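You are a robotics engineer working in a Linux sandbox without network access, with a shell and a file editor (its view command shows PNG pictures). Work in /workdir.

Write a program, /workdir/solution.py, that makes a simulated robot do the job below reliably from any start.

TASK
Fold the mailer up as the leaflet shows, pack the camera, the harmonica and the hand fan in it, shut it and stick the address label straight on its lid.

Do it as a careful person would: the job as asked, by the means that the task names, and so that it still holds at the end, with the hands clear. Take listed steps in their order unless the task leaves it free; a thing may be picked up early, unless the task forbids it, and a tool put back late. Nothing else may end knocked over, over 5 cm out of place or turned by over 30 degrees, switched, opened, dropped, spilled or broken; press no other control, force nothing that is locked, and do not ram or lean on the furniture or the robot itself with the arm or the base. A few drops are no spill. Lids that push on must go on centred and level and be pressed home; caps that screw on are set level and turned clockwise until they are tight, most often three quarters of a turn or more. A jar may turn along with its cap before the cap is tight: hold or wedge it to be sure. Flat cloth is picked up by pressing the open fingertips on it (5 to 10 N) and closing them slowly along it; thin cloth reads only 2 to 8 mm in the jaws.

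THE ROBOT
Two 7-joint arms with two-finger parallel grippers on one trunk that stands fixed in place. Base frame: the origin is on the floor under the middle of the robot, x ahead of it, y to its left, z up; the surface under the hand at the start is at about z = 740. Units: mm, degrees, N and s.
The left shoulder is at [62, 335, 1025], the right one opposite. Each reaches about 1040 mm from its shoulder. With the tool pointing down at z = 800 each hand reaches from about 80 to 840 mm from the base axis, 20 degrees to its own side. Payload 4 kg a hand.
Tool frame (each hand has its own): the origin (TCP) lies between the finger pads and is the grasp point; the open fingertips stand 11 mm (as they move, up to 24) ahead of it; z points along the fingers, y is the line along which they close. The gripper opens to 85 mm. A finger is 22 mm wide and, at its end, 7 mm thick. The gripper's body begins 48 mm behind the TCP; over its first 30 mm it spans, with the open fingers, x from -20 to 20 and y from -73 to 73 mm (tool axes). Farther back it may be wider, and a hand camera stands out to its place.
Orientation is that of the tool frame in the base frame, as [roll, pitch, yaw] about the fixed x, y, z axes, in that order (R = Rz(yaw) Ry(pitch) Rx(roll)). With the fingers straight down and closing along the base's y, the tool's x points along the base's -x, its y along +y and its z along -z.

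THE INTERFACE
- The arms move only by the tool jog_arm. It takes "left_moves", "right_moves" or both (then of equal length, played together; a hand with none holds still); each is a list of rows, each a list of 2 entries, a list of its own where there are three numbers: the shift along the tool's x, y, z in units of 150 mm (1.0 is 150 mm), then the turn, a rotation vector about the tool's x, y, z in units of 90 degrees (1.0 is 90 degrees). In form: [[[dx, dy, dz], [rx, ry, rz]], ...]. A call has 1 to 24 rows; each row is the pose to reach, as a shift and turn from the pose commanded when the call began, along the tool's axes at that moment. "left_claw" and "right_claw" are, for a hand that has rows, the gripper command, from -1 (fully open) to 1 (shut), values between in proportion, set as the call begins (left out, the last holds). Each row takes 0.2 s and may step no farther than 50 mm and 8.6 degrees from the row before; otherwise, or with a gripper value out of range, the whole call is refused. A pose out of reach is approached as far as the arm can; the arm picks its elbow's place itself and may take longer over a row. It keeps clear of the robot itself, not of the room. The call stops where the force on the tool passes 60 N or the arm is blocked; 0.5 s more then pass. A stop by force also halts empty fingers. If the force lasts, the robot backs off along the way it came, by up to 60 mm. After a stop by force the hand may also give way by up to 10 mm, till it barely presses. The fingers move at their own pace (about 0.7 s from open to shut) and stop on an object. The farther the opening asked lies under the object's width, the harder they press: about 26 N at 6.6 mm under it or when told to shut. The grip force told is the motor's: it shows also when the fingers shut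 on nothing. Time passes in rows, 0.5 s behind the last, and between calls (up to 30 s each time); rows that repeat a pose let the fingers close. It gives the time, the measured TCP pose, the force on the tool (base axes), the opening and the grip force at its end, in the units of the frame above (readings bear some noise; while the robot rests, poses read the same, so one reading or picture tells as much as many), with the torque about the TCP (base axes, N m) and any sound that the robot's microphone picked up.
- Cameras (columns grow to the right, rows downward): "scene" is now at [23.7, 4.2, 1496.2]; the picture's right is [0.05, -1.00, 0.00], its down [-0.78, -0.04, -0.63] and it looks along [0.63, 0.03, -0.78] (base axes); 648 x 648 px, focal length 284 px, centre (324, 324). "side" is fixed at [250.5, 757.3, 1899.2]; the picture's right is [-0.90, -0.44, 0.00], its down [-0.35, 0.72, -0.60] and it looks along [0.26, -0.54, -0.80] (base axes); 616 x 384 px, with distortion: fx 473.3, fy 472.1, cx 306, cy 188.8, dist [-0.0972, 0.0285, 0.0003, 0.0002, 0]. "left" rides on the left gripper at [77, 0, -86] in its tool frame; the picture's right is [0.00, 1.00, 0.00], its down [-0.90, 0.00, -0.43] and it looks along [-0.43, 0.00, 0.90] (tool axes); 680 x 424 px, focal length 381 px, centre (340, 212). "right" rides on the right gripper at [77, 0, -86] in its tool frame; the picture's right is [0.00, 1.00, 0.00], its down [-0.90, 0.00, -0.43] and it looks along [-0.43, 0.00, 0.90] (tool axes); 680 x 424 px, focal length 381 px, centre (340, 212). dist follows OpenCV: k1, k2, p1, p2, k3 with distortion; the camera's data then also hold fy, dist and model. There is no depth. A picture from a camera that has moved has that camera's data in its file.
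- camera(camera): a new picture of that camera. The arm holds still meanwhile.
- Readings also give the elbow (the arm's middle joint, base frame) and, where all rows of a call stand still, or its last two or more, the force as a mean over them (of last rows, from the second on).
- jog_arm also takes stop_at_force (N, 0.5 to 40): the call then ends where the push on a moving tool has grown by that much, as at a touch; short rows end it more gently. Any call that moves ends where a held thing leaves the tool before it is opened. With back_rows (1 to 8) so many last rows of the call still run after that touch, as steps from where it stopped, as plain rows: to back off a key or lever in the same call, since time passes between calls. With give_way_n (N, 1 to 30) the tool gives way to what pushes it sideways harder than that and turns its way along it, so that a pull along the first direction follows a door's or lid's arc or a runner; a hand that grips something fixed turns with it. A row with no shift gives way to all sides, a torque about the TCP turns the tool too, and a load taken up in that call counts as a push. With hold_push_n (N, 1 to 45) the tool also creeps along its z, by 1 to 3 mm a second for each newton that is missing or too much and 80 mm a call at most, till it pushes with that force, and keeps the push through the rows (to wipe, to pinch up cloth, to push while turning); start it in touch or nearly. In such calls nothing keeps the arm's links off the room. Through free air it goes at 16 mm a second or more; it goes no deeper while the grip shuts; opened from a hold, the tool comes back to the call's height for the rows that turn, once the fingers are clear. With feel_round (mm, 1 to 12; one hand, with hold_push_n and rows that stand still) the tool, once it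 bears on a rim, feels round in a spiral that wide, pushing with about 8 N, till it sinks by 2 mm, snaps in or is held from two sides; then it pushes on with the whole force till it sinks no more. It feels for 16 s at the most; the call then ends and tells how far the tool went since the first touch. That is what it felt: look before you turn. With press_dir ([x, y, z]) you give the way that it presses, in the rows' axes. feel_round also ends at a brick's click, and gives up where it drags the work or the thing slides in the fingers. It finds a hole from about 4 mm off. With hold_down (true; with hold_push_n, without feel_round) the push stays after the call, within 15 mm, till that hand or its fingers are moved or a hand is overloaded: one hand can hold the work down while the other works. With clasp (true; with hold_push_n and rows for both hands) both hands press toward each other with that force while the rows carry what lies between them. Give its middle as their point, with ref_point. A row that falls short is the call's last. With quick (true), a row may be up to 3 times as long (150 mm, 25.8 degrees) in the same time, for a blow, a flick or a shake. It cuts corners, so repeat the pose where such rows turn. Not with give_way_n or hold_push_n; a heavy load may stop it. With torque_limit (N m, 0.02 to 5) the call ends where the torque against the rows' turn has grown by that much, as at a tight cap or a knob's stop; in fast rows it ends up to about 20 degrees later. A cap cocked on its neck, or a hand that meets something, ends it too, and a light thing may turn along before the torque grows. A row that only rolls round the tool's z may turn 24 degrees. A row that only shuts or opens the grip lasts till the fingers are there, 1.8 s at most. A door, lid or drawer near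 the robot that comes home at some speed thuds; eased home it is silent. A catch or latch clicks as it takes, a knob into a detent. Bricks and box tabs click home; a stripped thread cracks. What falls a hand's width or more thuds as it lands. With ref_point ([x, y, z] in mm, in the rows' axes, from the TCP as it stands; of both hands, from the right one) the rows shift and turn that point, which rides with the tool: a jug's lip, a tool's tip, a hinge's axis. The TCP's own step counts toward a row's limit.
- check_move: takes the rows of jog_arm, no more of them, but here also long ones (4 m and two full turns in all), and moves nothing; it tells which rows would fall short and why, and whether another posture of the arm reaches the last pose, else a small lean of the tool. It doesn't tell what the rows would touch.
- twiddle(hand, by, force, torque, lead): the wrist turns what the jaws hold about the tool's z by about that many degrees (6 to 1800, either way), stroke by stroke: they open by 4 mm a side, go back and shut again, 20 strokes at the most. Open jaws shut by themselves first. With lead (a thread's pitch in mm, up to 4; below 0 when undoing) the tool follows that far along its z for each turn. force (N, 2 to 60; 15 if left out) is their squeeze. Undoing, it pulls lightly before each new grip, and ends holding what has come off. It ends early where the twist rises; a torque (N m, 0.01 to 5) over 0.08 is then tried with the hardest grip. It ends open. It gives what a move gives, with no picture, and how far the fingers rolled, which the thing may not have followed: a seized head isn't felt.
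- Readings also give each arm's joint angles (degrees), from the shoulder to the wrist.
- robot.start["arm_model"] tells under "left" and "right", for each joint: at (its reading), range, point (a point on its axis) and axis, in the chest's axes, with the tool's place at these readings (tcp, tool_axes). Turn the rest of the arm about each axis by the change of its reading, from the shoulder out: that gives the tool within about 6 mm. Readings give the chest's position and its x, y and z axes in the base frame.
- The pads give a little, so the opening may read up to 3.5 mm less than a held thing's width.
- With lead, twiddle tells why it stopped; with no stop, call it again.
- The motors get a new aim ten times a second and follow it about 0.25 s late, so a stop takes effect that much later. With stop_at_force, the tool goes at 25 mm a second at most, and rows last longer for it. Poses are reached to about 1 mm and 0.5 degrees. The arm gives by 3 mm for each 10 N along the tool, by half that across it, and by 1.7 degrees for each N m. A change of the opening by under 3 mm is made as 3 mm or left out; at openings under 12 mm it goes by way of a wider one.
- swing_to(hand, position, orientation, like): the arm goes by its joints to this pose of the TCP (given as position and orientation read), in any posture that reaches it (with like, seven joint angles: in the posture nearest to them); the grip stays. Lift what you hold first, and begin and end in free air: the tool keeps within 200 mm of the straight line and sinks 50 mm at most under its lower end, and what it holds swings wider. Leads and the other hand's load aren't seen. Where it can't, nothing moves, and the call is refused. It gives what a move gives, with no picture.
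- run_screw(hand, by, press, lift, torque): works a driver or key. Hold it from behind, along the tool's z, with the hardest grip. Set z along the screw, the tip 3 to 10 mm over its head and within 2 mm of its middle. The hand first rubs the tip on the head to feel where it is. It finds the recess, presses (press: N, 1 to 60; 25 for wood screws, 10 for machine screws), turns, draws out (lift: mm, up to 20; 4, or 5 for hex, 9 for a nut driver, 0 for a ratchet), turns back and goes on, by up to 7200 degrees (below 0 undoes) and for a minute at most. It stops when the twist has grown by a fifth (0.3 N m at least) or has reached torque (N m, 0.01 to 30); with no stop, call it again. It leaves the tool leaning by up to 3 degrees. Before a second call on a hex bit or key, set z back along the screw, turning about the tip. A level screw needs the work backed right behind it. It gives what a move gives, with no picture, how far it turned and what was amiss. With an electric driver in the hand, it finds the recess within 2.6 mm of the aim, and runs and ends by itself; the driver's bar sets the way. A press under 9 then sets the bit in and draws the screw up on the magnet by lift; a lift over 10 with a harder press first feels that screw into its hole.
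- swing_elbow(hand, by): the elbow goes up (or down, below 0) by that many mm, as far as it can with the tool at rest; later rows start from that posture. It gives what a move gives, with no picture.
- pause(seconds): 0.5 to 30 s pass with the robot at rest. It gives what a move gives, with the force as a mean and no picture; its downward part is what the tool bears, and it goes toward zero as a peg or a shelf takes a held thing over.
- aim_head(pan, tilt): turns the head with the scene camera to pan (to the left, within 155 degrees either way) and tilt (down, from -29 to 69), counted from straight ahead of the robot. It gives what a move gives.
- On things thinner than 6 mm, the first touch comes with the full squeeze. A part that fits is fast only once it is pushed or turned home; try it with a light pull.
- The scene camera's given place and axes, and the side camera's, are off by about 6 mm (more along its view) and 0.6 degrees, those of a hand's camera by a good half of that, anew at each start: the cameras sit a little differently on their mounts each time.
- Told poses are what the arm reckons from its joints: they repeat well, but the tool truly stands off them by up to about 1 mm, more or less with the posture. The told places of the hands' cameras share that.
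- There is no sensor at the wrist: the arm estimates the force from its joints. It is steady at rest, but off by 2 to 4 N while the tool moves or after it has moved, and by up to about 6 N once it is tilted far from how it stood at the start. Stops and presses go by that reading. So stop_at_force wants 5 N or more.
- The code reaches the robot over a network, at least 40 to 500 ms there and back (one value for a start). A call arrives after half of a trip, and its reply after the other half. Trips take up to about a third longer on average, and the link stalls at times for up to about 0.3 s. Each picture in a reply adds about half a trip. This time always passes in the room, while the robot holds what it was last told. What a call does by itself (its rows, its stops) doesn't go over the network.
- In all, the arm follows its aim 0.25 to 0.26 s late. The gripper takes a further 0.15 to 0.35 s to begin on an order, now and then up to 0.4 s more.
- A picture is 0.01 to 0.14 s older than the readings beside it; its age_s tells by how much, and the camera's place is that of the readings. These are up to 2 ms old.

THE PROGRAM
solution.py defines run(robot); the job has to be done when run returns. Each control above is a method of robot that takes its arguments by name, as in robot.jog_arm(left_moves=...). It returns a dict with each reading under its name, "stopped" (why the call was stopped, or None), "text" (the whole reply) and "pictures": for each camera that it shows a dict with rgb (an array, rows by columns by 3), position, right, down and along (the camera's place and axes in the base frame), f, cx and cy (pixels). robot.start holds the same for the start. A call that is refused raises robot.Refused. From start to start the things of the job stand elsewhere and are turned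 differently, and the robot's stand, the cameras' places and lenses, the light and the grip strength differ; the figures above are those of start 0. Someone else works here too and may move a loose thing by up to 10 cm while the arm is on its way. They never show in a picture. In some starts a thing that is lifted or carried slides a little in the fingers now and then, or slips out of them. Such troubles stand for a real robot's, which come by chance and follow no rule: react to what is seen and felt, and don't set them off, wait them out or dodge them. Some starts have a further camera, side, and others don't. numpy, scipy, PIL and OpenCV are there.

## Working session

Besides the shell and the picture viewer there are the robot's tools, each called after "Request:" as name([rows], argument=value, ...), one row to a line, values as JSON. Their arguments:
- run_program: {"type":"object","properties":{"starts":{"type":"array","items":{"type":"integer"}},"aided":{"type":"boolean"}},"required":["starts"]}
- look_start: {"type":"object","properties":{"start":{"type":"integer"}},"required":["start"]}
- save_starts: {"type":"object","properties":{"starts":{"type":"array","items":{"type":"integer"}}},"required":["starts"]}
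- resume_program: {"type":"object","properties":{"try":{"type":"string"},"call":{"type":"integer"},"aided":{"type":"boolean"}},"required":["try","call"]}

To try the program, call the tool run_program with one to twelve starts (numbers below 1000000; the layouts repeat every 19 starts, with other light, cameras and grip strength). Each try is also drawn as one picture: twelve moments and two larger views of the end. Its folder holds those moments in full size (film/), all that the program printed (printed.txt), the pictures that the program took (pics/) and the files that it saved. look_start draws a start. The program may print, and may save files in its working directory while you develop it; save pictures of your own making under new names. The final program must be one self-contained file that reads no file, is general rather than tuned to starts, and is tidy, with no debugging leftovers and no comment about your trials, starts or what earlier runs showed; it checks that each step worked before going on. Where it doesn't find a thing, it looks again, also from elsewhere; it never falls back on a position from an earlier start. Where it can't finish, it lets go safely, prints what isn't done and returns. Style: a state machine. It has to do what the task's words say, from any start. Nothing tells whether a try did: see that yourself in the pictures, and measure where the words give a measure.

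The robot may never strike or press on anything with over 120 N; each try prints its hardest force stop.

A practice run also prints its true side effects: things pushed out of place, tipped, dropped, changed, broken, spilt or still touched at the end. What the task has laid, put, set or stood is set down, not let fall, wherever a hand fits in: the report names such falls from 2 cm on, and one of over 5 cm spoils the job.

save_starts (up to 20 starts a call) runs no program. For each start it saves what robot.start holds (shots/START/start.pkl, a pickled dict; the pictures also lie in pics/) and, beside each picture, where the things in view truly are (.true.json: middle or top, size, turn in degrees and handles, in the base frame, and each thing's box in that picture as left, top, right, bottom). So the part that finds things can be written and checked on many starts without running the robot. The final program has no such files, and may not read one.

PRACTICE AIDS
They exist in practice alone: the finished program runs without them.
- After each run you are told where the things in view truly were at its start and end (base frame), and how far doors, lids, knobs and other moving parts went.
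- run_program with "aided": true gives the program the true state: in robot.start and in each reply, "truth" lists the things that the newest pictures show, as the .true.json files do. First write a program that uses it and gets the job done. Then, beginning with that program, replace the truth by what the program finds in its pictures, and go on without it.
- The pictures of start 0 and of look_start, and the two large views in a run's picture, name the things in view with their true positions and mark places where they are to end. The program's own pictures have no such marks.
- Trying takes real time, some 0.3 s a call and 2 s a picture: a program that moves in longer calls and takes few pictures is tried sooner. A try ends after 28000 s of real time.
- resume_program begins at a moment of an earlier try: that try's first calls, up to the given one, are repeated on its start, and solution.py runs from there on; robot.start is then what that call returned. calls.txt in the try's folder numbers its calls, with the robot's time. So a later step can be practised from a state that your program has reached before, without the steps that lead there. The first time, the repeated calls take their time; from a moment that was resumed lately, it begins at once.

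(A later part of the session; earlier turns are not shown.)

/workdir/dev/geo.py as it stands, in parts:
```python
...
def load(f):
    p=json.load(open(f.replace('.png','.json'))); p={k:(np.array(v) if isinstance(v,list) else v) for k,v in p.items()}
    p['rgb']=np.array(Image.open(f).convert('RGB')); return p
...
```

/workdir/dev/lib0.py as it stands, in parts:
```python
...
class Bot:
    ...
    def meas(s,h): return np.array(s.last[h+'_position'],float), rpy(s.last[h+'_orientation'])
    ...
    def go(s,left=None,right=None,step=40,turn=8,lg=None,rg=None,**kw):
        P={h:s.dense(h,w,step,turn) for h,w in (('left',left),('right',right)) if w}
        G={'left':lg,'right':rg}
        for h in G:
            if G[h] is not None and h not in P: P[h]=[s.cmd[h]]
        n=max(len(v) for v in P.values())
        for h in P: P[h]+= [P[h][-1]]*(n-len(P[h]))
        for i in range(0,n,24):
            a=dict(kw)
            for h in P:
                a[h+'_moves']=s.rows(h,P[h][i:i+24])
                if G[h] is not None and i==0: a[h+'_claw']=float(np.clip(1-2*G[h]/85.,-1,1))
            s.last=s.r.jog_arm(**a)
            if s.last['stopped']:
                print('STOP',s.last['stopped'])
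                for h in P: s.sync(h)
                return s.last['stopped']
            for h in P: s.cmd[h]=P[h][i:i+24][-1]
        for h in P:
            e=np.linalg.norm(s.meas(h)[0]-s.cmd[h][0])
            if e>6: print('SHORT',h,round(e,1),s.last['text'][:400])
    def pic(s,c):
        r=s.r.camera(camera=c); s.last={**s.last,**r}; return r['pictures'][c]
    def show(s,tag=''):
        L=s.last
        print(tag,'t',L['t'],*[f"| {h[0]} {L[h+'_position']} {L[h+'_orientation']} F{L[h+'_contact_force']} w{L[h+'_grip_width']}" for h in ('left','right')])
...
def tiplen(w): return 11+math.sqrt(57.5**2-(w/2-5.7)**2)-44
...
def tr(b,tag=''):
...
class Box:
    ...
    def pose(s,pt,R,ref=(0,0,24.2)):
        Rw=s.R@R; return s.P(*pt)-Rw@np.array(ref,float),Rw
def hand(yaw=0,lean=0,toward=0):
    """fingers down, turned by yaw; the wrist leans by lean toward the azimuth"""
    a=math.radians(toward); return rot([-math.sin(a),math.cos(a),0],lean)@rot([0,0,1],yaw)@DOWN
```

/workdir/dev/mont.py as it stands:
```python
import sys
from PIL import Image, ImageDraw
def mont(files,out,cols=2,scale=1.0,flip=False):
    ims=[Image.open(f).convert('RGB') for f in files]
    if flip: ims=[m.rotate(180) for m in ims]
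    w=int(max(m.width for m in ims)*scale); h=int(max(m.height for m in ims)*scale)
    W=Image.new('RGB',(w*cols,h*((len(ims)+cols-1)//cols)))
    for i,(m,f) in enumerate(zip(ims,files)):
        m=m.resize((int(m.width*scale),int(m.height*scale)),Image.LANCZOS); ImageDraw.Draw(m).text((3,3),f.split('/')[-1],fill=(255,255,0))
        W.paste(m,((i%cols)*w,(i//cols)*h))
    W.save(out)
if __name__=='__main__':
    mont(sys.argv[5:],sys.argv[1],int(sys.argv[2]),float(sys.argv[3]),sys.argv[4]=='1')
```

```bash
cd /workdir; head -22 runs/006_start0/printed.txt | cut -c1-220; sed -i "s/if e>6: print('SHORT',h,round(e,1),s.last\['text'\]\[:400\])/if e>6: print('SHORT',h,round(e,1),s.last['text'].split('tilt:')[-1][12:400])/" dev/lib0.py
```

```text
SHORT right 150.2 t: 4.2
left_position: [435.6, 43.0, 819.1]
left_orientation: [-141.9, -12.7, -176.9]
left_contact_force: [-1.1, 1.8, 0.3]
left_moment: [0.1, -0.15, 0.07]
left_grip_width: 0.0
left_gripper_force: 21.2
left_joint angles: [-18.0, 54.5, -48.1, 108.8, -5.7, 26.7, 163.2]
left_elbow: [380.9, 442.0, 1273.0]
right_position: [356.4, -195.3, 901.5]
right_orientation: [163.6, 21.4, -178.3]
right_contact_force
SHORT left 23.9 t: 9.2
left_position: [435.6, 43.0, 794.4]
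left_orientation: [-141.9, -12.8, -176.9]
left_contact_force: [-0.8, 1.0, 0.3]
left_moment: [-0.01, -0.21, 0.12]
left_grip_width: 0.0
left_gripper_force: 20.4
left_joint angles: [-18.4, 58.7, -48.9, 109.0, 0.4, 24.0, 159.6]
left_elbow: [396.0, 449.9, 1248.1]
right_position: [353.5, -197.4, 883.2]
```

```bash
cd /workdir; cat > dev/kin.py <<'E'
import pickle,numpy as np,math
from scipy.spatial.transform import Rotation as Rot
AM=pickle.load(open('/workdir/shots/0/start.pkl','rb'))['arm_model']
def rod(a,t):
    K=np.array([[0,-a[2],a[1]],[a[2],0,-a[0]],[-a[1],a[0],0]]); return np.eye(3)+math.sin(t)*K+(1-math.cos(t))*K@K
class Arm:
    def __init__(s,h):
        m=AM[h]; s.h=h; s.at=np.radians(m['at']); s.lo,s.hi=np.radians(m['range']).T
        s.pt=np.array(m['point'])+[0,0,1025]; s.ax=np.array(m['axis']); s.ax/=np.linalg.norm(s.ax,axis=1)[:,None]
        s.tcp=np.array(m['tcp'])+[0,0,1025]; s.R0=np.array(m['tool_axes']).T
    def fk(s,q):
        R=np.eye(3); t=np.zeros(3); P=[];A=[]
        for i in range(7):
            P.append(R@s.pt[i]+t); A.append(R@s.ax[i])
            Ri=rod(s.ax[i],q[i]-s.at[i]); t=t+R@(s.pt[i]-Ri@s.pt[i]); R=R@Ri
        return R@s.tcp+t,R@s.R0,np.array(P),np.array(A)
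    def ik(s,p,R,q,it=60):
        q=q.copy()
        for _ in range(it):
            x,Rx,P,A=s.fk(q)
            e=np.r_[(p-x)/300,Rot.from_matrix(R@Rx.T).as_rotvec()]
            J=np.vstack([np.cross(A,x-P).T/300,A.T])
            m=np.radians(20); g=np.maximum(0,s.lo+m-q)-np.maximum(0,q-s.hi+m)
            if np.linalg.norm(e)<1e-3 and _>3: break
            Jp=J.T@np.linalg.inv(J@J.T+1e-3*np.eye(6))
            dq=Jp@e+(np.eye(7)-Jp@J)@g*0.3
            dq*=min(1,0.2/np.abs(dq).max()); q=np.clip(q+dq,s.lo,s.hi)
        return q,np.linalg.norm(e)*300
if __name__=='__main__':
    a=Arm('right'); x,R,P,A=a.fk(np.radians([39.8, 48.2, 52.1, 117.8, -57.4, 44.3, -123.6])); print(x,P[3])
    print(np.linalg.norm(P[3]-P[1]),np.linalg.norm(P[5]-P[3]),np.linalg.norm(x-P[5]))
E
python3 dev/kin.py
cat > dev/e2.py <<'E'
def run(robot):
    b=Bot(robot); B=Box(420,-34,7.3)
    RL=hand(0,35,90)
    R=hand(90,8,180); ref=(0,42.6,11)
    b.go(left=[B.pose((0,75,60),RL)],right=[B.pose((-140,-50,100),R,ref)],lg=0,rg=85)
    b.go(left=[B.pose((0,75,12),RL)],right=[B.pose((-140,-50,-3),R,ref)])
    b.go(left=[B.pose((0,75,-1),RL)],step=1); b.show('pressL')
    b.pic('side')
    def W(a,r=65,off=4):
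        A=math.radians(a); return B.pose((-64-r*math.cos(A)-off*math.sin(A),-50,1.5+r*math.sin(A)-off*math.cos(A)),R,ref)
    def rad(a): return float(np.interp(a,[0,40,80],[66,65,50]))
    b.go(right=[W(0,66)],step=2);tr(b)
    last=0
    for a in (60,90,110,130,150):
        b.go(right=[W(x,rad(x),4 if x<60 else 2) for x in range(last,a+1,5)],step=6); tr(b,f'at {a}')
        if a==60: last=60; continue
        for last in (a-15,a-30,a-45,a-60):
            b.go(right=[W(x,50,2) for x in (last+10,last+5,last)],step=6); tr(b,f'back {last}')
        if a in (90,130):
            b.last=robot.pause(seconds=10); tr(b,'10s')
    b.last=robot.pause(seconds=30); tr(b,'30s')
E
cat dev/lib0.py dev/e2.py > solution.py
```

```text
[ 452.76966846 -293.26738538  763.37370279] [ 308.62768919 -133.11216231 1301.70826189]
420.7943627123359 314.4394943692225 309.50012817462067
```

Request:
run_program(starts=[0], aided=true)

```text
start 0: the program ran to its end; ended at 104 s after 29 calls; force stops 0; side effects: return box is still touched; picture: runs/007_start0/film.png
truly, at the start (base frame, mm): mailer middle [420.0, -34.0, 741.0], turned -83.0 degrees; camera middle [588.0, -354.0, 750.0], turned -36.0 degrees; mailer inside top [424.0, -34.0, 743.0], turned -83.0 degrees; harmonica middle [422.0, -371.0, 749.0], turned 90.0 degrees; hand fan middle [750.0, -205.0, 748.0], turned -110.0 degrees; address label middle [480.0, 370.0, 815.0], turned -102.0 degrees; mailer right inner wall middle [447.0, -246.0, 741.0], turned to 0.0 degrees (shut 90.0, open 0.0); mailer left outer wall middle [403.0, 103.0, 741.0], turned to 0.0 degrees (shut 90.0, open 0.0); mailer left back ear middle [500.0, 106.0, 741.0], turned to 0.0 degrees (shut 90.0, open 0.0); mailer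 left wall top middle [398.0, 140.0, 741.0], turned to 0.0 degrees (shut 90.0, open 0.0); mailer right wall top middle [443.0, -209.0, 741.0], turned to 0.0 degrees (shut 90.0, open 0.0); mailer left inner wall middle [393.0, 177.0, 741.0], turned to 0.0 degrees (shut 90.0, open 0.0); mailer back wall middle [518.0, -22.0, 741.0], turned to -0.0 degrees (shut 90.0, open 0.0); mailer left front ear middle [307.0, 81.0, 741.0], turned to -0.0 degrees (shut 90.0, open 0.0); mailer right back ear middle [533.0, -150.0, 741.0], turned to 0.0 degrees (shut 90.0, open 0.0); mailer left lid wing middle [600.0, 108.0, 741.0], turned to 0.0 degrees (shut 90.0, open 0.0)
truly, at the end (base frame, mm): mailer middle [422.0, -34.0, 741.0], turned -82.0 degrees; camera middle [588.0, -354.0, 750.0], turned -36.0 degrees; mailer inside top [426.0, -34.0, 743.0], turned -82.0 degrees; harmonica middle [422.0, -371.0, 749.0], turned 90.0 degrees; hand fan middle [750.0, -205.0, 748.0], turned -110.0 degrees; address label middle [480.0, 370.0, 815.0], turned -102.0 degrees; mailer left outer wall middle [403.0, 102.0, 742.0], turned to 0.3 degrees (shut 90.0, open 0.0); mailer left wall top middle [397.0, 140.0, 742.0], turned to -0.0 degrees (shut 90.0, open 0.0); mailer left back ear middle [500.0, 107.0, 742.0], turned to 0.4 degrees (shut 90.0, open 0.0); mailer left front ear middle [308.0, 80.0, 742.0], turned to 0.0 degrees (shut 90.0, open 0.0); mailer front wall middle [324.0, -48.0, 742.0], turned to 0.0 degrees (shut 90.0, open 0.0); mailer right outer wall middle [441.0, -171.0, 742.0], turned to 0.1 degrees (shut 90.0, open 0.0); mailer right front ear middle [343.0, -175.0, 742.0], turned to 0.0 degrees (shut 90.0, open 0.0); mailer left inner wall middle [392.0, 177.0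, 742.0], turned to -0.0 degrees (shut 90.0, open 0.0); mailer back wall middle [519.0, -21.0, 741.0], turned to 0.0 degrees (shut 90.0, open 0.0); mailer right wall top middle [446.0, -209.0, 742.0], turned to -0.1 degrees (shut 90.0, open 0.0)
truly, parts that move: mailer right inner wall turns from 90 (shut) to 0 (open) degrees: 0 at the start, 0 to 0 on the way, 0 at the end; mailer left outer wall turns from 90 (shut) to 0 (open) degrees: 0 at the start, 0 to 0.4 on the way, 0.3 at the end; mailer left back ear turns from 90 (shut) to 0 (open) degrees: 0 at the start, 0 to 0.5 on the way, 0.4 at the end; mailer left wall top turns from 90 (shut) to 0 (open) degrees: 0 at the start, 0 to 0 on the way, -0 at the end; mailer right wall top turns from 90 (shut) to 0 (open) degrees: 0 at the start, -0.1 to 0 on the way, -0.1 at the end; mailer left inner wall turns from 90 (shut) to 0 (open) degrees: 0 at the start, 0 to 0 on the way, -0 at the end; mailer back wall turns from 90 (shut) to 0 (open) degrees: -0 at the start, -0 to -0 on the way, 0 at the end; mailer left front ear turns from 90 (shut) to 0 (open) degrees: -0 at the start, -0 to -0 on the way, 0 at the end
0. -1.]
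back 95 t39 Lbear=0 Lfear=0 Lin=-0 Lout=0 Ltop=-0 M[422.0, -34.0, 741.0] y-82.0 t0 Rfear=0 Rout=0 Rtop=-0 bwall=0 fwall=0 FL [-0.  1. 11.] FR [ 1.  1. -2.]
back 80 t40 Lbear=0 Lfear=0 Lin=-0 Lout=0 Ltop=-0 M[422.0, -34.0, 741.0] y-82.0 t0 Rfear=0 Rout=0 Rtop=-0 bwall=0 fwall=0 FL [-0.  1. 11.] FR [ 0.  1. -1.]
back 65 t42 Lbear=0 Lfear=0 Lin=-0 Lout=0 Ltop=-0 M[422.0, -34.0, 741.0] y-82.0 t0 Rfear=0 Rout=0 Rtop=-0 bwall=0 fwall=0 FL [-0.  1. 11.] FR [ 0.  0. -1.]
back 50 t43 Lbear=0 Lfear=0 Lin=-0 Lout=0 Ltop=-0 M[422.0, -34.0, 741.0] y-82.0 t0 Rfear=0 Rout=0 Rtop=-0 bwall=0 fwall=0 FL [ 0.  1. 11.] FR [ 1.  1. -0.]
at 130 t48 Lbear=0 Lfear=0 Lin=-0 Lout=0 Ltop=-0 M[422.0, -34.0, 741.0] y-82.0 t0 Rbear=0 Rout=0 Rtop=-0 bwall=0 fwall=0 FL [-0.  1. 11.] FR [ 1.  0. -1.]
back 115 t49 Lbear=0 Lfear=0 Lin=-0 Lout=0 Ltop=-0 M[422.0, -34.0, 741.0] y-82.0 t0 Rfear=0 Rout=0 Rtop=-0 bwall=0 fwall=0 FL [ 0.  1. 11.] FR [ 1. -0. -1.]
back 100 t50 Lbear=0 Lfear=0 Lin=-0 Lout=0 Ltop=-0 M[422.0, -34.0, 741.0] y-82.0 t0 Rfear=0 Rout=0 Rtop=-0 bwall=0 fwall=0 FL [-0.  1. 11.] FR [ 1.  1. -0.]
back 85 t52 Lbear=0 Lfear=0 Lin=-0 Lout=0 Ltop=-0 M[422.0, -34.0, 741.0] y-82.0 t0 Rfear=0 Rout=0 Rtop=-0 bwall=0 fwall=0 FL [-0.  1. 11.] FR [-0. -0. -1.]
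back 70 t53 Lbear=0 Lfear=0 Lin=-0 Lout=0 Ltop=-0 M[422.0, -34.0, 741.0] y-82.0 t0 Rfear=0 Rout=0 Rtop=-0 bwall=0 fwall=0 FL [ 0.  0. 10.] FR [ 1.  2. -0.]
10s t64 Lbear=0 Lfear=0 Lin=-0 Lout=0 Ltop=-0 M[422.0, -34.0, 741.0] y-82.0 t0 Rfear=0 Rout=0 Rtop=-0 bwall=0 fwall=0 FL [-0.  1. 11.] FR [ 1.  1. -1.]
at 150 t68 Lbear=0 Lfear=0 Lin=-0 Lout=0 Ltop=-0 M[422.0, -34.0, 741.0] y-82.0 t0 Rbear=0 Rout=0 Rtop=-0 bwall=0 fwall=0 FL [-0.  1. 11.] FR [ 0.  1. -0.]
back 135 t70 Lbear=0 Lfear=0 Lin=-0 Lout=0 Ltop=-0 M[422.0, -34.0, 741.0] y-82.0 t0 Rbear=0 Rout=0 Rtop=-0 bwall=0 fwall=0 FL [-0.  1. 11.] FR [ 0.  0. -1.]
back 120 t71 Lbear=0 Lfear=0 Lin=-0 Lout=0 Ltop=-0 M[422.0, -34.0, 741.0] y-82.0 t0 Rfear=0 Rout=0 Rtop=-0 bwall=0 fwall=0 FL [-0.  1. 11.] FR [ 1.  0. -1.]
back 105 t72 Lbear=0 Lfear=0 Lin=-0 Lout=0 Ltop=-0 M[422.0, -34.0, 741.0] y-82.0 t0 Rfear=0 Rout=0 Rtop=-0 bwall=0 fwall=0 FL [ 0.  0. 11.] FR [ 1.  0. -1.]
back 90 t74 Lbear=0 Lfear=0 Lin=-0 Lout=0 Ltop=-0 M[422.0, -34.0, 741.0] y-82.0 t0 Rfear=0 Rout=0 Rtop=-0 bwall=0 fwall=0 FL [-0.  1. 11.] FR [ 1.  0. -0.]
30s t104 Lbear=0 Lfear=0 Lin=-0 Lout=0 Ltop=-0 M[422.0, -34.0, 741.0] y-82.0 t0 Rfear=0 Rout=0 Rtop=-0 bwall=0 fwall=0 FL [-0.  0. 11.] FR [ 1.  0. -0.]
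```

```bash
cd /workdir; head -8 runs/007_start0/printed.txt | cut -c1-250; python3 dev/mont.py v/a.png 3 0.8 0 runs/007_start0/film/0[1-3]*; ls runs/007_start0/film
```

```text
pressL t 8.2 | l [408.6, 54.0, 763.7] [-144.9, 0.1, -173.0] F[-1.2, 1.7, 11.7] w0.0 | r [327.1, -96.5, 754.2] [-171.8, -0.1, -82.7] F[0.4, 0.3, -0.3] w85.3
 t11 Lbear=0 Lfear=0 Lin=-0 Lout=0 Ltop=-0 M[420.0, -34.0, 741.0] y-83.0 t0 Rfear=-0 Rout=-0 Rtop=-0 bwall=0 fwall=0 FL [-1.  1. 12.] FR [-3.  0. -1.]
at 60 t14 Lbear=0 Lfear=0 Lin=-0 Lout=0 Ltop=0 M[422.0, -34.0, 741.0] y-82.0 t0 Rfear=0 Rout=0 Rtop=-0 bwall=0 fwall=0 FL [-0.  1. 11.] FR [-1.  1. -1.]
at 90 t16 Lbear=0 Lfear=0 Lin=-0 Lout=0 Ltop=-0 M[422.0, -34.0, 741.0] y-82.0 t0 Rfear=0 Rout=0 Rtop=-0 bwall=0 fwall=0 FL [-0.  1. 11.] FR [-0. -0.  0.]
back 75 t18 Lbear=0 Lfear=0 Lin=-0 Lout=0 Ltop=-0 M[422.0, -34.0, 741.0] y-82.0 t0 Rfear=0 Rout=0 Rtop=-0 bwall=0 fwall=0 FL [-0.  1. 11.] FR [-0.  0. -2.]
back 60 t19 Lbear=0 Lfear=0 Lin=-0 Lout=0 Ltop=-0 M[422.0, -34.0, 741.0] y-82.0 t0 Rfear=0 Rout=0 Rtop=-0 bwall=0 fwall=0 FL [-0.  1. 11.] FR [ 0.  0. -1.]
back 45 t20 Lbear=0 Lfear=0 Lin=-0 Lout=0 Ltop=-0 M[422.0, -34.0, 741.0] y-82.0 t0 Rfear=0 Rout=0 Rtop=-0 bwall=0 fwall=0 FL [-0.  1. 11.] FR [-0.  1. -0.]
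back 30 t22 Lbear=0 Lfear=0 Lin=-0 Lout=0 Ltop=-0 M[422.0, -34.0, 741.0] y-82.0 t0 Rfear=0 Rout=0 Rtop=-0 bwall=0 fwall=0 FL [-0.  1. 11.] FR [ 2.  0. -0.]
00_0s.png
01_8s.png
02_14s.png
03_21s.png
04_33s.png
05_39s.png
06_48s.png
07_53s.png
08_64s.png
09_69s.png
10_104s.png
11_104s.png
```

```bash
cd /workdir; sed -i 's/(0,75,/(45,-25,/g; s/RL=hand(0,35,90)/RL=hand(0,45,80)/; s/,-50,/,-28,/g; s/\[66,65,50\]/[66,64,50]/' dev/e2.py; sed -i "s/for a in (60,90,110,130,150):/for a in (20,60,90,110,130):/; s/if a==60: last=60; continue/if a<=60: last=a; continue/" dev/e2.py; sed -i "s/^SH={/KEEP=None\nSH={/; s/            o.append(f\"{n}={t\['now'\]:.0f}\")/            if abs(t['now'])>0.6: o.append(f\"{n}={t['now']:.0f}\")/" dev/lib0.py; cat dev/lib0.py dev/e2.py > solution.py
```

```text
(no output)
```

Request:
run_program(starts=[0], aided=true)

```text
start 0: the program ran to its end; ended at 96 s after 25 calls; force stops 0; side effects: return box is still touched; return box front is still touched; picture: runs/008_start0/film.png
truly, at the start (base frame, mm): mailer middle [420.0, -34.0, 741.0], turned -83.0 degrees; camera middle [588.0, -354.0, 750.0], turned -36.0 degrees; mailer inside top [424.0, -34.0, 743.0], turned -83.0 degrees; harmonica middle [422.0, -371.0, 749.0], turned 90.0 degrees; hand fan middle [750.0, -205.0, 748.0], turned -110.0 degrees; address label middle [480.0, 370.0, 815.0], turned -102.0 degrees; mailer right inner wall middle [447.0, -246.0, 741.0], turned to 0.0 degrees (shut 90.0, open 0.0); mailer left outer wall middle [403.0, 103.0, 741.0], turned to 0.0 degrees (shut 90.0, open 0.0); mailer left back ear middle [500.0, 106.0, 741.0], turned to 0.0 degrees (shut 90.0, open 0.0); mailer left wall top middle [398.0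, 140.0, 741.0], turned to 0.0 degrees (shut 90.0, open 0.0); mailer right wall top middle [443.0, -209.0, 741.0], turned to 0.0 degrees (shut 90.0, open 0.0); mailer left inner wall middle [393.0, 177.0, 741.0], turned to 0.0 degrees (shut 90.0, open 0.0); mailer back wall middle [518.0, -22.0, 741.0], turned to -0.0 degrees (shut 90.0, open 0.0); mailer left front ear middle [307.0, 81.0, 741.0], turned to -0.0 degrees (shut 90.0, open 0.0); mailer right back ear middle [533.0, -150.0, 741.0], turned to 0.0 degrees (shut 90.0, open 0.0); mailer left lid wing middle [600.0, 108.0, 741.0], turned to 0.0 degrees (shut 90.0, open 0.0)
truly, at the end (base frame, mm): mailer middle [426.0, -35.0, 741.0], turned -83.0 degrees; camera middle [588.0, -354.0, 750.0], turned -36.0 degrees; mailer inside top [430.0, -34.0, 743.0], turned -83.0 degrees; harmonica middle [422.0, -371.0, 749.0], turned 90.0 degrees; hand fan middle [750.0, -205.0, 748.0], turned -110.0 degrees; address label middle [480.0, 370.0, 815.0], turned -102.0 degrees; mailer front wall middle [349.0, -45.0, 773.0], turned to 66.8 degrees (shut 90.0, open 0.0); mailer back wall middle [524.0, -22.0, 741.0], turned to 0.0 degrees (shut 90.0, open 0.0); mailer right front ear middle [367.0, -172.0, 772.0], turned to -0.0 degrees (shut 90.0, open 0.0); mailer right back ear middle [539.0, -150.0, 742.0], turned to 0.1 degrees (shut 90.0, open 0.0); mailer right outer wall middle [444.0, -171.0, 742.0], turned to 0.5 degrees (shut 90.0, open 0.0); mailer left back ear middle [506.0, 106.0, 742.0], turned to 0.1 degrees (shut 90.0, open 0.0); mailer lid middle [620.0, -9.0, 742.0], turned to -0.0 degrees (shut 90.0, open 0.0); mailer left outer wall middle [408.0, 102.0, 742.0], turned to 0.5 degrees (shut 90.0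, open 0.0); mailer left front ear middle [333.0, 83.0, 772.0], turned to -0.0 degrees (shut 90.0, open 0.0); mailer right wall top middle [449.0, -209.0, 742.0], turned to -0.0 degrees (shut 90.0, open 0.0)
truly, parts that move: mailer right inner wall turns from 90 (shut) to 0 (open) degrees: 0 at the start, 0 to 0 on the way, 0 at the end; mailer left outer wall turns from 90 (shut) to 0 (open) degrees: 0 at the start, 0 to 0.7 on the way, 0.5 at the end; mailer left back ear turns from 90 (shut) to 0 (open) degrees: 0 at the start, 0 to 0.1 on the way, 0.1 at the end; mailer left wall top turns from 90 (shut) to 0 (open) degrees: 0 at the start, 0 to 0 on the way, 0 at the end; mailer right wall top turns from 90 (shut) to 0 (open) degrees: 0 at the start, 0 to 0 on the way, -0 at the end; mailer left inner wall turns from 90 (shut) to 0 (open) degrees: 0 at the start, 0 to 0 on the way, 0 at the end; mailer back wall turns from 90 (shut) to 0 (open) degrees: -0 at the start, -0 to 4 on the way, 0 at the end; mailer left front ear turns from 90 (shut) to 0 (open) degrees: -0 at the start, -0 to -0 on the way, -0 at the end
SHORT left 7.5 
pressL t 8.2 | l [468.4, -36.0, 763.6] [-135.1, -6.9, -175.6] F[-3.2, 4.1, 16.1] w0.0 | r [324.3, -74.7, 753.7] [-172.0, 0.2, -82.6] F[0.9, 0.6, -0.2] w85.3
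 t11 M[420.0, -34.0, 741.0] y-83.0 t0 FL [-3.  4. 16.] FR [-3.  0. -2.]
at 20 t12 M[421.0, -35.0, 746.0] y-83.0 t4 bwall=4 fwall=7 FL [-2.  4. 18.] FR [-5. -1. -2.]
SHORT right 6.1 
at 60 t15 Lout=1 M[427.0, -34.0, 741.0] y-83.0 t0 Rout=1 fwall=51 FL [ 3.  2. 12.] FR [-9. -4.  5.]
at 90 t17 Lout=1 M[427.0, -34.0, 741.0] y-83.0 t0 Rout=1 fwall=79 FL [ 3.  2. 12.] FR [-4. -1. -0.]
back 75 t19 Lout=1 M[427.0, -34.0, 742.0] y-83.0 t0 Rout=1 fwall=69 FL [ 3.  2. 12.] FR [-1. -1. -0.]
back 60 t20 M[427.0, -34.0, 742.0] y-83.0 t0 fwall=59 FL [ 3.  2. 12.] FR [ 0.  1. -0.]
back 45 t22 M[427.0, -34.0, 741.0] y-83.0 t0 fwall=49 FL [ 3.  2. 12.] FR [ 1.  0. -0.]
back 30 t23 M[427.0, -34.0, 741.0] y-83.0 t0 fwall=39 FL [ 2.  1. 12.] FR [-1. -0.  0.]
10s t34 M[427.0, -34.0, 741.0] y-83.0 t0 fwall=39 FL [ 2.  2. 12.] FR [-1. -0.  0.]
at 110 t38 M[427.0, -34.0, 741.0] y-83.0 t0 fwall=98 FL [ 2.  1. 12.] FR [-4. -1.  1.]
back 95 t40 M[427.0, -34.0, 742.0] y-83.0 t0 fwall=85 FL [ 2.  2. 12.] FR [-1. -1. -2.]
back 80 t41 M[427.0, -34.0, 742.0] y-83.0 t0 fwall=74 FL [ 2.  2. 12.] FR [-1.  1. -1.]
back 65 t43 M[427.0, -34.0, 742.0] y-83.0 t0 fwall=63 FL [ 2.  1. 12.] FR [-1.  1. -1.]
back 50 t44 M[427.0, -34.0, 741.0] y-83.0 t0 fwall=52 FL [ 2.  1. 12.] FR [0. 1. 0.]
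at 130 t49 M[427.0, -34.0, 741.0] y-83.0 t0 fwall=120 FL [ 2.  1. 12.] FR [-2.  1.  3.]
back 115 t50 M[427.0, -34.0, 742.0] y-83.0 t0 fwall=104 FL [ 2.  1. 12.] FR [-2.  0. -1.]
back 100 t52 M[427.0, -34.0, 742.0] y-83.0 t0 fwall=91 FL [ 2.  1. 12.] FR [-2. -1. -1.]
back 85 t53 M[427.0, -34.0, 741.0] y-83.0 t0 fwall=78 FL [ 2.  2. 12.] FR [ 0.  0. -1.]
back 70 t54 M[427.0, -34.0, 741.0] y-83.0 t0 fwall=66 FL [ 2.  1. 12.] FR [ 0.  0. -1.]
10s t65 M[427.0, -34.0, 741.0] y-83.0 t0 fwall=66 FL [ 2.  1. 12.] FR [-0.  0. -1.]
30s t96 M[426.0, -35.0, 741.0] y-83.0 t0 fwall=67 FL [ 1.  1. 13.] FR [-0.  0. -0.]
```

```bash
cd /workdir; cat > dev/e2.py <<'E'
def run(robot):
    b=Bot(robot); B=Box(420,-34,7.3)
    RL=hand(0,45,75)
    R=hand(90,8,180); ref=(0,42.6,11)
    b.go(left=[B.pose((-20,-20,60),RL)],right=[B.pose((-140,-40,100),R,ref)],lg=0,rg=85)
    b.go(left=[B.pose((-20,-20,12),RL)],right=[B.pose((-140,-40,-3),R,ref)])
    b.go(left=[B.pose((-20,-20,2),RL)],step=1); b.show('pressL')
    b.pic('side')
    def W(a,r=65,off=4):
        A=math.radians(a); return B.pose((-64-r*math.cos(A)-off*math.sin(A),-40,1.5+r*math.sin(A)-off*math.cos(A)),R,ref)
    def rad(a): return float(np.interp(a,[0,30,60,90],[66,66,62,55]))
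    b.go(right=[W(0,66)],step=2);tr(b)
    for x0,x1 in ((0,20),(20,40),(40,60),(60,80)):
        b.go(right=[W(x,rad(x),4 if x<60 else 2) for x in range(x0,x1+1,5)],step=6); tr(b,f'at {x1}')
    b.go(right=[W(x,55,2) for x in range(80,9,-10)],step=10); tr(b,'rel')
    b.go(left=[B.pose((-10,-10,40),RL),B.pose((45,125,40),RL),B.pose((45,125,12),RL)]); tr(b)
    b.go(left=[B.pose((45,125,1),RL)],step=1);tr(b)
    for a,hold in ((105,0),(105,0),(105,15),(125,0),(145,0),(145,0),(160,0),(175,0)):
        b.go(right=[W(x,55,2) for x in list(range(20,a,10))+[a]],step=10); tr(b,f'at {a}')
        if hold: b.last=robot.pause(seconds=hold); tr(b,'held')
        b.go(right=[W(x,55,2) for x in range(a,14,-10)],step=10); tr(b,'rel')
    b.last=robot.pause(seconds=30); tr(b,'30s')
E
cat dev/lib0.py dev/e2.py > solution.py
```

```text
(no output)
```

Request:
run_program(starts=[0], aided=true)

```text
start 0: the program ran to its end; ended at 126 s after 30 calls; force stops 0; side effects: return box left side is still touched; picture: runs/009_start0/film.png
truly, at the start (base frame, mm): mailer middle [420.0, -34.0, 741.0], turned -83.0 degrees; camera middle [588.0, -354.0, 750.0], turned -36.0 degrees; mailer inside top [424.0, -34.0, 743.0], turned -83.0 degrees; harmonica middle [422.0, -371.0, 749.0], turned 90.0 degrees; hand fan middle [750.0, -205.0, 748.0], turned -110.0 degrees; address label middle [480.0, 370.0, 815.0], turned -102.0 degrees; mailer right inner wall middle [447.0, -246.0, 741.0], turned to 0.0 degrees (shut 90.0, open 0.0); mailer left outer wall middle [403.0, 103.0, 741.0], turned to 0.0 degrees (shut 90.0, open 0.0); mailer left back ear middle [500.0, 106.0, 741.0], turned to 0.0 degrees (shut 90.0, open 0.0); mailer left wall top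 middle [398.0, 140.0, 741.0], turned to 0.0 degrees (shut 90.0, open 0.0); mailer right wall top middle [443.0, -209.0, 741.0], turned to 0.0 degrees (shut 90.0, open 0.0); mailer left inner wall middle [393.0, 177.0, 741.0], turned to 0.0 degrees (shut 90.0, open 0.0); mailer back wall middle [518.0, -22.0, 741.0], turned to -0.0 degrees (shut 90.0, open 0.0); mailer left front ear middle [307.0, 81.0, 741.0], turned to -0.0 degrees (shut 90.0, open 0.0); mailer right back ear middle [533.0, -150.0, 741.0], turned to 0.0 degrees (shut 90.0, open 0.0); mailer left lid wing middle [600.0, 108.0, 741.0], turned to 0.0 degrees (shut 90.0, open 0.0)
truly, at the end (base frame, mm): mailer middle [421.0, -34.0, 742.0], turned -83.0 degrees; camera middle [588.0, -354.0, 750.0], turned -36.0 degrees; mailer inside top [425.0, -34.0, 743.0], turned -83.0 degrees; harmonica middle [422.0, -371.0, 749.0], turned 90.0 degrees; hand fan middle [750.0, -205.0, 748.0], turned -110.0 degrees; address label middle [480.0, 370.0, 815.0], turned -102.0 degrees; mailer front wall middle [323.0, -47.0, 742.0], turned to 0.5 degrees (shut 90.0, open 0.0); mailer left outer wall middle [403.0, 103.0, 741.0], turned to -0.0 degrees (shut 90.0, open 0.0); mailer left back ear middle [501.0, 106.0, 742.0], turned to 0.0 degrees (shut 90.0, open 0.0); mailer left wall top middle [398.0, 140.0, 741.0], turned to 0.3 degrees (shut 90.0, open 0.0); mailer left inner wall middle [393.0, 177.0, 742.0], turned to -0.0 degrees (shut 90.0, open 0.0); mailer right front ear middle [341.0, -174.0, 742.0], turned to -0.0 degrees (shut 90.0, open 0.0); mailer right outer wall middle [439.0, -171.0, 742.0], turned to -0.0 degrees (shut 90.0, open 0.0); mailer left front ear middle [308.0, 81.0, 742.0], turned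 to -0.0 degrees (shut 90.0, open 0.0); mailer left lid wing middle [600.0, 108.0, 741.0], turned to 0.0 degrees (shut 90.0, open 0.0); mailer back wall middle [519.0, -22.0, 741.0], turned to 0.0 degrees (shut 90.0, open 0.0)
truly, parts that move: mailer right inner wall turns from 90 (shut) to 0 (open) degrees: 0 at the start, 0 to 0 on the way, 0 at the end; mailer left outer wall turns from 90 (shut) to 0 (open) degrees: 0 at the start, 0 to 0 on the way, -0 at the end; mailer left back ear turns from 90 (shut) to 0 (open) degrees: 0 at the start, 0 to 0 on the way, 0 at the end; mailer left wall top turns from 90 (shut) to 0 (open) degrees: 0 at the start, 0 to 0.3 on the way, 0.3 at the end; mailer right wall top turns from 90 (shut) to 0 (open) degrees: 0 at the start, 0 to 0 on the way, -0 at the end; mailer left inner wall turns from 90 (shut) to 0 (open) degrees: 0 at the start, 0 to 0 on the way, -0 at the end; mailer back wall turns from 90 (shut) to 0 (open) degrees: -0 at the start, -0 to -0 on the way, 0 at the end; mailer left front ear turns from 90 (shut) to 0 (open) degrees: -0 at the start, -0 to -0 on the way, -0 at the end
pressL t 7.6 | l [405.5, -39.0, 763.9] [-135.9, -10.2, -177.1] F[-1.9, 1.6, 11.6] w0.0 | r [326.1, -86.6, 754.3] [-172.1, 0.0, -82.8] F[0.4, 0.4, 0.2] w85.3
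 t10 M[420.0, -34.0, 741.0] y-83.0 t0 FL [-2.  2. 12.] FR [-3. -0. -1.]
at 20 t12 M[421.0, -34.0, 741.0] y-83.0 t0 FL [-1.  2. 11.] FR [-0.  1. -2.]
at 40 t14 M[421.0, -34.0, 741.0] y-83.0 t0 FL [-1.  2. 11.] FR [-0. -0. -1.]
at 60 t16 M[421.0, -34.0, 741.0] y-83.0 t0 FL [-1.  2. 11.] FR [-1.  0. -1.]
at 80 t17 M[421.0, -34.0, 741.0] y-83.0 t0 FL [-1.  1. 11.] FR [-0. -0. -1.]
rel t20 M[421.0, -34.0, 741.0] y-83.0 t0 FL [-1.  1. 11.] FR [-0. -0.  0.]
 t22 M[421.0, -34.0, 741.0] y-83.0 t0 FL [-1.  0.  1.] FR [1. 0. 0.]
 t25 M[421.0, -34.0, 742.0] y-83.0 t0 FL [-3.  3. 14.] FR [1. 0. 0.]
at 105 t28 M[421.0, -34.0, 742.0] y-83.0 t0 FL [-3.  3. 14.] FR [ 0.  1. -0.]
rel t30 M[421.0, -34.0, 742.0] y-83.0 t0 FL [-3.  3. 14.] FR [ 1.  1. -1.]
at 105 t33 M[421.0, -34.0, 742.0] y-83.0 t0 FL [-3.  3. 14.] FR [ 0.  0. -0.]
rel t36 M[421.0, -34.0, 742.0] y-83.0 t0 FL [-3.  3. 14.] FR [0. 0. 0.]
at 105 t39 M[421.0, -34.0, 742.0] y-83.0 t0 FL [-2.  3. 14.] FR [ 0.  0. -1.]
held t54 M[421.0, -34.0, 742.0] y-83.0 t0 FL [-2.  3. 14.] FR [-0.  0. -1.]
rel t58 M[421.0, -34.0, 742.0] y-83.0 t0 FL [-2.  3. 14.] FR [ 1. -0. -0.]
at 125 t62 M[421.0, -34.0, 742.0] y-83.0 t0 FL [-3.  3. 14.] FR [-0.  0. -0.]
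rel t65 M[421.0, -34.0, 742.0] y-83.0 t0 FL [-3.  3. 14.] FR [0. 1. 1.]
at 145 t69 M[421.0, -34.0, 742.0] y-83.0 t0 FL [-3.  3. 14.] FR [-1.  0. -0.]
rel t72 M[421.0, -34.0, 742.0] y-83.0 t0 FL [-3.  3. 14.] FR [ 0.  0. -0.]
at 145 t76 M[421.0, -34.0, 742.0] y-83.0 t0 FL [-3.  3. 14.] FR [-1.  0. -2.]
rel t80 M[421.0, -34.0, 742.0] y-83.0 t0 FL [-2.  3. 14.] FR [0. 0. 0.]
at 160 t83 M[421.0, -34.0, 742.0] y-83.0 t0 FL [-2.  3. 14.] FR [-1.  0. -1.]
rel t87 M[421.0, -34.0, 742.0] y-83.0 t0 FL [-2.  3. 14.] FR [-0.  0. -0.]
at 175 t91 M[421.0, -34.0, 742.0] y-83.0 t0 FL [-2.  3. 14.] FR [-0.  1.  0.]
rel t96 M[421.0, -34.0, 742.0] y-83.0 t0 FL [-2.  3. 14.] FR [ 1.  1. -0.]
30s t126 M[421.0, -34.0, 742.0] y-83.0 t0 FL [-2.  2. 14.] FR [ 1.  1. -0.]
```

```bash
cd /workdir; cat >> dev/lib0.py <<'E'
CENT={'mailer':(0,0),'mailer back wall':(98.6,0),'mailer front wall':(-98.1,0),'mailer lid':(195.4,0),'mailer tuck flap':(288.6,0)}
for sd,sg in (('left',1),('right',-1)):
    for n,(u,v) in {'back ear':(97.2,128.9),'front ear':(-97.2,128.9),'inner wall':(0,213.2),'lid wing':(196,118.4),'outer wall':(0,137.9),'wall top':(0,175.9)}.items(): CENT[f'mailer {sd} {n}']=(u,sg*v)
def true_box(truth):
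    a=np.array([CENT[t['name']] for t in truth if t['name'] in CENT],float); c=np.array([t['centre'][:2] for t in truth if t['name'] in CENT],float)
    za=(a-a.mean(0))@[1,1j]; zc=(c-c.mean(0))@[1,1j]; w=(zc*za.conj()).sum(); w/=abs(w)
    o=c.mean(0)@[1,1j]-w*(a.mean(0)@[1,1j]); print('box',o,np.degrees(np.angle(w)))
    return Box(o.real,o.imag,np.degrees(np.angle(w)))
def where(b,h,B,ref):
    p,R=b.meas(h); return B.R.T@(p+R@np.array(ref,float)-B.o)
E
cat > dev/e2.py <<'E'
def run(robot):
    b=Bot(robot); B=true_box(robot.start['truth'])
    RL=hand(0,45,85)
    w=30; R=hand(90,8,180); ref=(0,w/2,tiplen(w)); V=-28
    b.go(left=[B.pose((-30,V,60),RL)],right=[B.pose((-142,V,100),R,ref)],lg=0,rg=w)
    b.go(left=[B.pose((-30,V,12),RL)],right=[B.pose((-142,V,6),R,ref)])
    b.go(left=[B.pose((-30,V,0),RL)],right=[B.pose((-142,V,-0.5),R,ref)],step=1.5); b.show('pressL')
    b.pic('side')
    b.go(right=[B.pose((-128.5,V,0.5),R,ref)],step=3);tr(b); q=where(b,'right',B,ref); print(q)
    r0=-q[0]-64-3.5
    def W(a,r=65,off=4):
        A=math.radians(a); return B.pose((-64-r*math.cos(A)-off*math.sin(A),V,1.5+r*math.sin(A)-off*math.cos(A)),R,ref)
    for x0,x1 in ((0,20),(20,40),(40,60),(60,80)):
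        b.go(right=[W(x,r0,1) for x in range(x0,x1+1,5)],step=6); tr(b,f'at {x1}')
    b.go(right=[W(80,80,1)]+[W(x,80,2) for x in range(70,4,-10)],step=10); tr(b,'rel')
    b.go(left=[B.pose((-10,-10,40),RL),B.pose((45,125,40),RL),B.pose((45,125,12),RL)]); tr(b)
    b.go(left=[B.pose((45,125,1),RL)],step=1);tr(b)
    w=85; ref=(0,w/2,tiplen(w))
    b.go(right=[W(12,80,2),W(12,80,2),W(12,80,2),W(12,80,2),W(12,55,2)],rg=w)
    for a,hold in ((105,0),(105,0),(105,15),(125,0),(145,0),(145,0),(160,0),(175,0)):
        b.go(right=[W(x,55,2) for x in list(range(20,a,10))+[a]],step=10); tr(b,f'at {a}')
        if hold: b.last=robot.pause(seconds=hold); tr(b,'held')
        b.go(right=[W(x,55,2) for x in range(a,14,-10)],step=10); tr(b,'rel')
    b.last=robot.pause(seconds=30); tr(b,'30s')
E
cat dev/lib0.py dev/e2.py > solution.py
```

```text
(no output)
```

Request:
run_program(starts=[18], aided=true)

```text
start 18: the program ran to its end; ended at 126 s after 31 calls; force stops 0; side effects: return box left side is still touched; picture: runs/010_start18/film.png
truly, at the start (base frame, mm): mailer middle [478.0, 45.0, 741.0], turned -92.0 degrees; camera middle [452.0, -350.0, 750.0], turned 123.0 degrees; mailer inside top [482.0, 45.0, 743.0], turned -92.0 degrees; harmonica middle [566.0, -276.0, 749.0], turned -61.0 degrees; hand fan middle [787.0, -295.0, 748.0], turned 117.0 degrees; address label middle [469.0, 398.0, 815.0], turned -85.0 degrees; mailer left wall top middle [485.0, 220.0, 741.0], turned to 0.0 degrees (shut 90.0, open 0.0); mailer left outer wall middle [484.0, 183.0, 741.0], turned to 0.0 degrees (shut 90.0, open 0.0); mailer left inner wall middle [487.0, 258.0, 741.0], turned to 0.0 degrees (shut 90.0, open 0.0); mailer right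 inner wall middle [470.0, -168.0, 741.0], turned to 0.0 degrees (shut 90.0, open 0.0); mailer left back ear middle [580.0, 170.0, 741.0], turned to 0.0 degrees (shut 90.0, open 0.0); mailer right wall top middle [471.0, -131.0, 741.0], turned to 0.0 degrees (shut 90.0, open 0.0); mailer left front ear middle [386.0, 177.0, 741.0], turned to -0.0 degrees (shut 90.0, open 0.0); label feeder middle [507.0, 401.0, 777.0], turned -85.0 degrees; mailer right outer wall middle [473.0, -93.0, 741.0], turned to 0.0 degrees (shut 90.0, open 0.0); mailer back wall middle [577.0, 41.0, 741.0], turned to -0.0 degrees (shut 90.0, open 0.0)
truly, at the end (base frame, mm): mailer middle [480.0, 45.0, 742.0], turned -92.0 degrees; camera middle [452.0, -350.0, 750.0], turned 123.0 degrees; mailer inside top [484.0, 45.0, 743.0], turned -92.0 degrees; harmonica middle [566.0, -276.0, 749.0], turned -61.0 degrees; hand fan middle [787.0, -295.0, 748.0], turned 117.0 degrees; address label middle [469.0, 398.0, 815.0], turned -85.0 degrees; mailer front wall middle [381.0, 49.0, 742.0], turned to 0.0 degrees (shut 90.0, open 0.0); mailer left outer wall middle [485.0, 183.0, 741.0], turned to -0.0 degrees (shut 90.0, open 0.0); mailer left back ear middle [582.0, 170.0, 741.0], turned to 0.0 degrees (shut 90.0, open 0.0); mailer left wall top middle [487.0, 221.0, 741.0], turned to 0.2 degrees (shut 90.0, open 0.0); mailer left inner wall middle [488.0, 258.0, 742.0], turned to -0.0 degrees (shut 90.0, open 0.0); mailer right front ear middle [377.0, -80.0, 742.0], turned to -0.0 degrees (shut 90.0, open 0.0); mailer right outer wall middle [474.0, -93.0, 742.0], turned to -0.0 degrees (shut 90.0, open 0.0); mailer left front ear middle [388.0, 177.0, 742.0], turned to -0.0 degrees (shut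 90.0, open 0.0); mailer back wall middle [578.0, 41.0, 741.0], turned to 0.0 degrees (shut 90.0, open 0.0); mailer left lid wing middle [680.0, 155.0, 741.0], turned to 0.0 degrees (shut 90.0, open 0.0)
truly, parts that move: mailer left wall top turns from 90 (shut) to 0 (open) degrees: 0 at the start, 0 to 0.2 on the way, 0.2 at the end; mailer left outer wall turns from 90 (shut) to 0 (open) degrees: 0 at the start, 0 to 0 on the way, -0 at the end; mailer left inner wall turns from 90 (shut) to 0 (open) degrees: 0 at the start, 0 to 0 on the way, -0 at the end; mailer right inner wall turns from 90 (shut) to 0 (open) degrees: 0 at the start, 0 to 0 on the way, 0 at the end; mailer left back ear turns from 90 (shut) to 0 (open) degrees: 0 at the start, 0 to 0 on the way, 0 at the end; mailer right wall top turns from 90 (shut) to 0 (open) degrees: 0 at the start, 0 to 0 on the way, -0 at the end; mailer left front ear turns from 90 (shut) to 0 (open) degrees: -0 at the start, -0 to -0 on the way, -0 at the end; mailer right outer wall turns from 90 (shut) to 0 (open) degrees: 0 at the start, 0 to 0 on the way, -0 at the end
box (478.2382318156429+44.825800664665536j) -2.243794412829938
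pressL t 6.7 | l [449.5, 35.0, 763.0] [-134.9, -3.2, 176.2] F[-4.8, 3.1, 12.9] w0.0 | r [346.7, 22.5, 766.1] [-172.2, 0.0, -92.3] F[-0.6, -0.4, 4.0] w30.4
 t9 M[478.0, 45.0, 741.0] y-92.0 t0 FL [-4.  3. 13.] FR [-6. -1.  1.]
[-131.50878269  -28.00913413    0.60234093]
at 20 t10 M[479.0, 44.0, 741.0] y-92.0 t0 FL [-3.  2. 12.] FR [-2. -0.  0.]
at 40 t12 M[479.0, 44.0, 741.0] y-92.0 t0 FL [-3.  1. 12.] FR [-1.  0.  0.]
at 60 t14 M[479.0, 44.0, 741.0] y-92.0 t0 FL [-3.  2. 12.] FR [-1. -1.  0.]
at 80 t16 M[479.0, 44.0, 741.0] y-92.0 t0 FL [-3.  1. 12.] FR [-1.  1.  2.]
rel t19 M[479.0, 44.0, 741.0] y-92.0 t0 FL [-3.  1. 12.] FR [0. 0. 2.]
 t22 M[480.0, 45.0, 741.0] y-92.0 t0 FL [-3.  2.  1.] FR [0. 0. 1.]
 t24 M[480.0, 45.0, 742.0] y-92.0 t0 FL [-4.  2. 11.] FR [0. 0. 1.]
at 105 t29 M[480.0, 45.0, 742.0] y-92.0 t0 FL [-4.  2. 11.] FR [-2. -1. -0.]
rel t31 M[480.0, 45.0, 742.0] y-92.0 t0 FL [-4.  2. 11.] FR [-1. -0. -0.]
at 105 t34 M[480.0, 45.0, 742.0] y-92.0 t0 FL [-4.  2. 11.] FR [-1.  0.  2.]
rel t37 M[480.0, 45.0, 742.0] y-92.0 t0 FL [-4.  2. 11.] FR [-2. -2.  2.]
at 105 t40 M[480.0, 45.0, 742.0] y-92.0 t0 FL [-4.  2. 11.] FR [-1. -1.  2.]
held t55 M[480.0, 45.0, 742.0] y-92.0 t0 FL [-3.  2. 11.] FR [-1. -1.  2.]
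rel t58 M[480.0, 45.0, 742.0] y-92.0 t0 FL [-3.  2. 11.] FR [-1.  1.  1.]
at 125 t61 M[480.0, 45.0, 742.0] y-92.0 t0 FL [-3.  2. 11.] FR [1. 0. 0.]
rel t64 M[480.0, 45.0, 742.0] y-92.0 t0 FL [-3.  2. 11.] FR [-1.  0.  2.]
at 145 t68 M[480.0, 45.0, 742.0] y-92.0 t0 FL [-3.  2. 11.] FR [-0.  0.  1.]
rel t71 M[480.0, 45.0, 742.0] y-92.0 t0 FL [-3.  2. 11.] FR [-1. -0.  1.]
at 145 t74 M[480.0, 45.0, 742.0] y-92.0 t0 FL [-3.  2. 11.] FR [-2.  1.  2.]
rel t78 M[480.0, 45.0, 742.0] y-92.0 t0 FL [-3.  2. 11.] FR [1. 0. 0.]
at 160 t82 M[480.0, 45.0, 742.0] y-92.0 t0 FL [-3.  2. 11.] FR [-2.  1.  0.]
rel t85 M[480.0, 45.0, 742.0] y-92.0 t0 FL [-3.  2. 11.] FR [0. 2. 2.]
at 175 t90 M[480.0, 45.0, 742.0] y-92.0 t0 FL [-3.  2. 11.] FR [ 1.  0. -0.]
rel t95 M[480.0, 45.0, 742.0] y-92.0 t0 FL [-3.  2. 11.] FR [-1.  1.  1.]
30s t126 M[480.0, 45.0, 742.0] y-92.0 t0 FL [-3.  2. 11.] FR [-0.  0.  2.]
```

```bash
cd /workdir; cat > dev/e2.py <<'E'
def run(robot):
    b=Bot(robot); B=true_box(robot.start['truth'])
    RL=hand(0,45,85)
    w=85; R=hand(90,35,180); ref=(0,w/2,tiplen(w)); V=-28
    def W(a,r=58,off=1.5):
        A=math.radians(a); return B.pose((-64-r*math.cos(A)-off*math.sin(A),V,1.5+r*math.sin(A)-off*math.cos(A)),hand(90,float(np.interp(a,[30,100],[40,5])),180),ref)
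    b.go(left=[B.pose((-30,V,60),RL)],right=[B.pose((-150,V,100),R,ref)],lg=0,rg=w)
    b.go(left=[B.pose((-30,V,12),RL)],right=[B.pose((-150,V,-18),R,ref),W(-16)])
    b.go(left=[B.pose((-30,V,0),RL)],step=1.5); b.show('pressL')
    b.pic('side')
    def rep(tag):
        b.go(right=[b.cmd['right']]*3); tr(b,tag); print('     ',b.last['right_contact_force'],np.round(b.meas('right')[0]-b.cmd['right'][0],1))
    last=-16
    for a in (-12,0,10,20,30,-12,45,60,75,90,-12):
        b.go(right=[W(x) for x in np.linspace(last,a,2+abs(a-last)//8)],step=10); rep(a); last=a
    b.go(left=[B.pose((-10,-10,40),RL),B.pose((45,125,40),RL),B.pose((45,125,12),RL)]); tr(b)
    b.go(left=[B.pose((45,125,0),RL)],step=1);tr(b)
    for a,hold in ((90,0),(105,0),(105,15),(125,0),(145,0),(145,0),(160,0),(175,0)):
        b.go(right=[W(x) for x in list(range(0,a,10))+[a]],step=14); rep(f'at {a}')
        if hold: b.last=robot.pause(seconds=hold); tr(b,'held')
        b.go(right=[W(x) for x in range(a,-1,-10)],step=14); tr(b,'rel')
    b.last=robot.pause(seconds=30); tr(b,'30s')
E
cat dev/lib0.py dev/e2.py > solution.py
```

```text
(no output)
```

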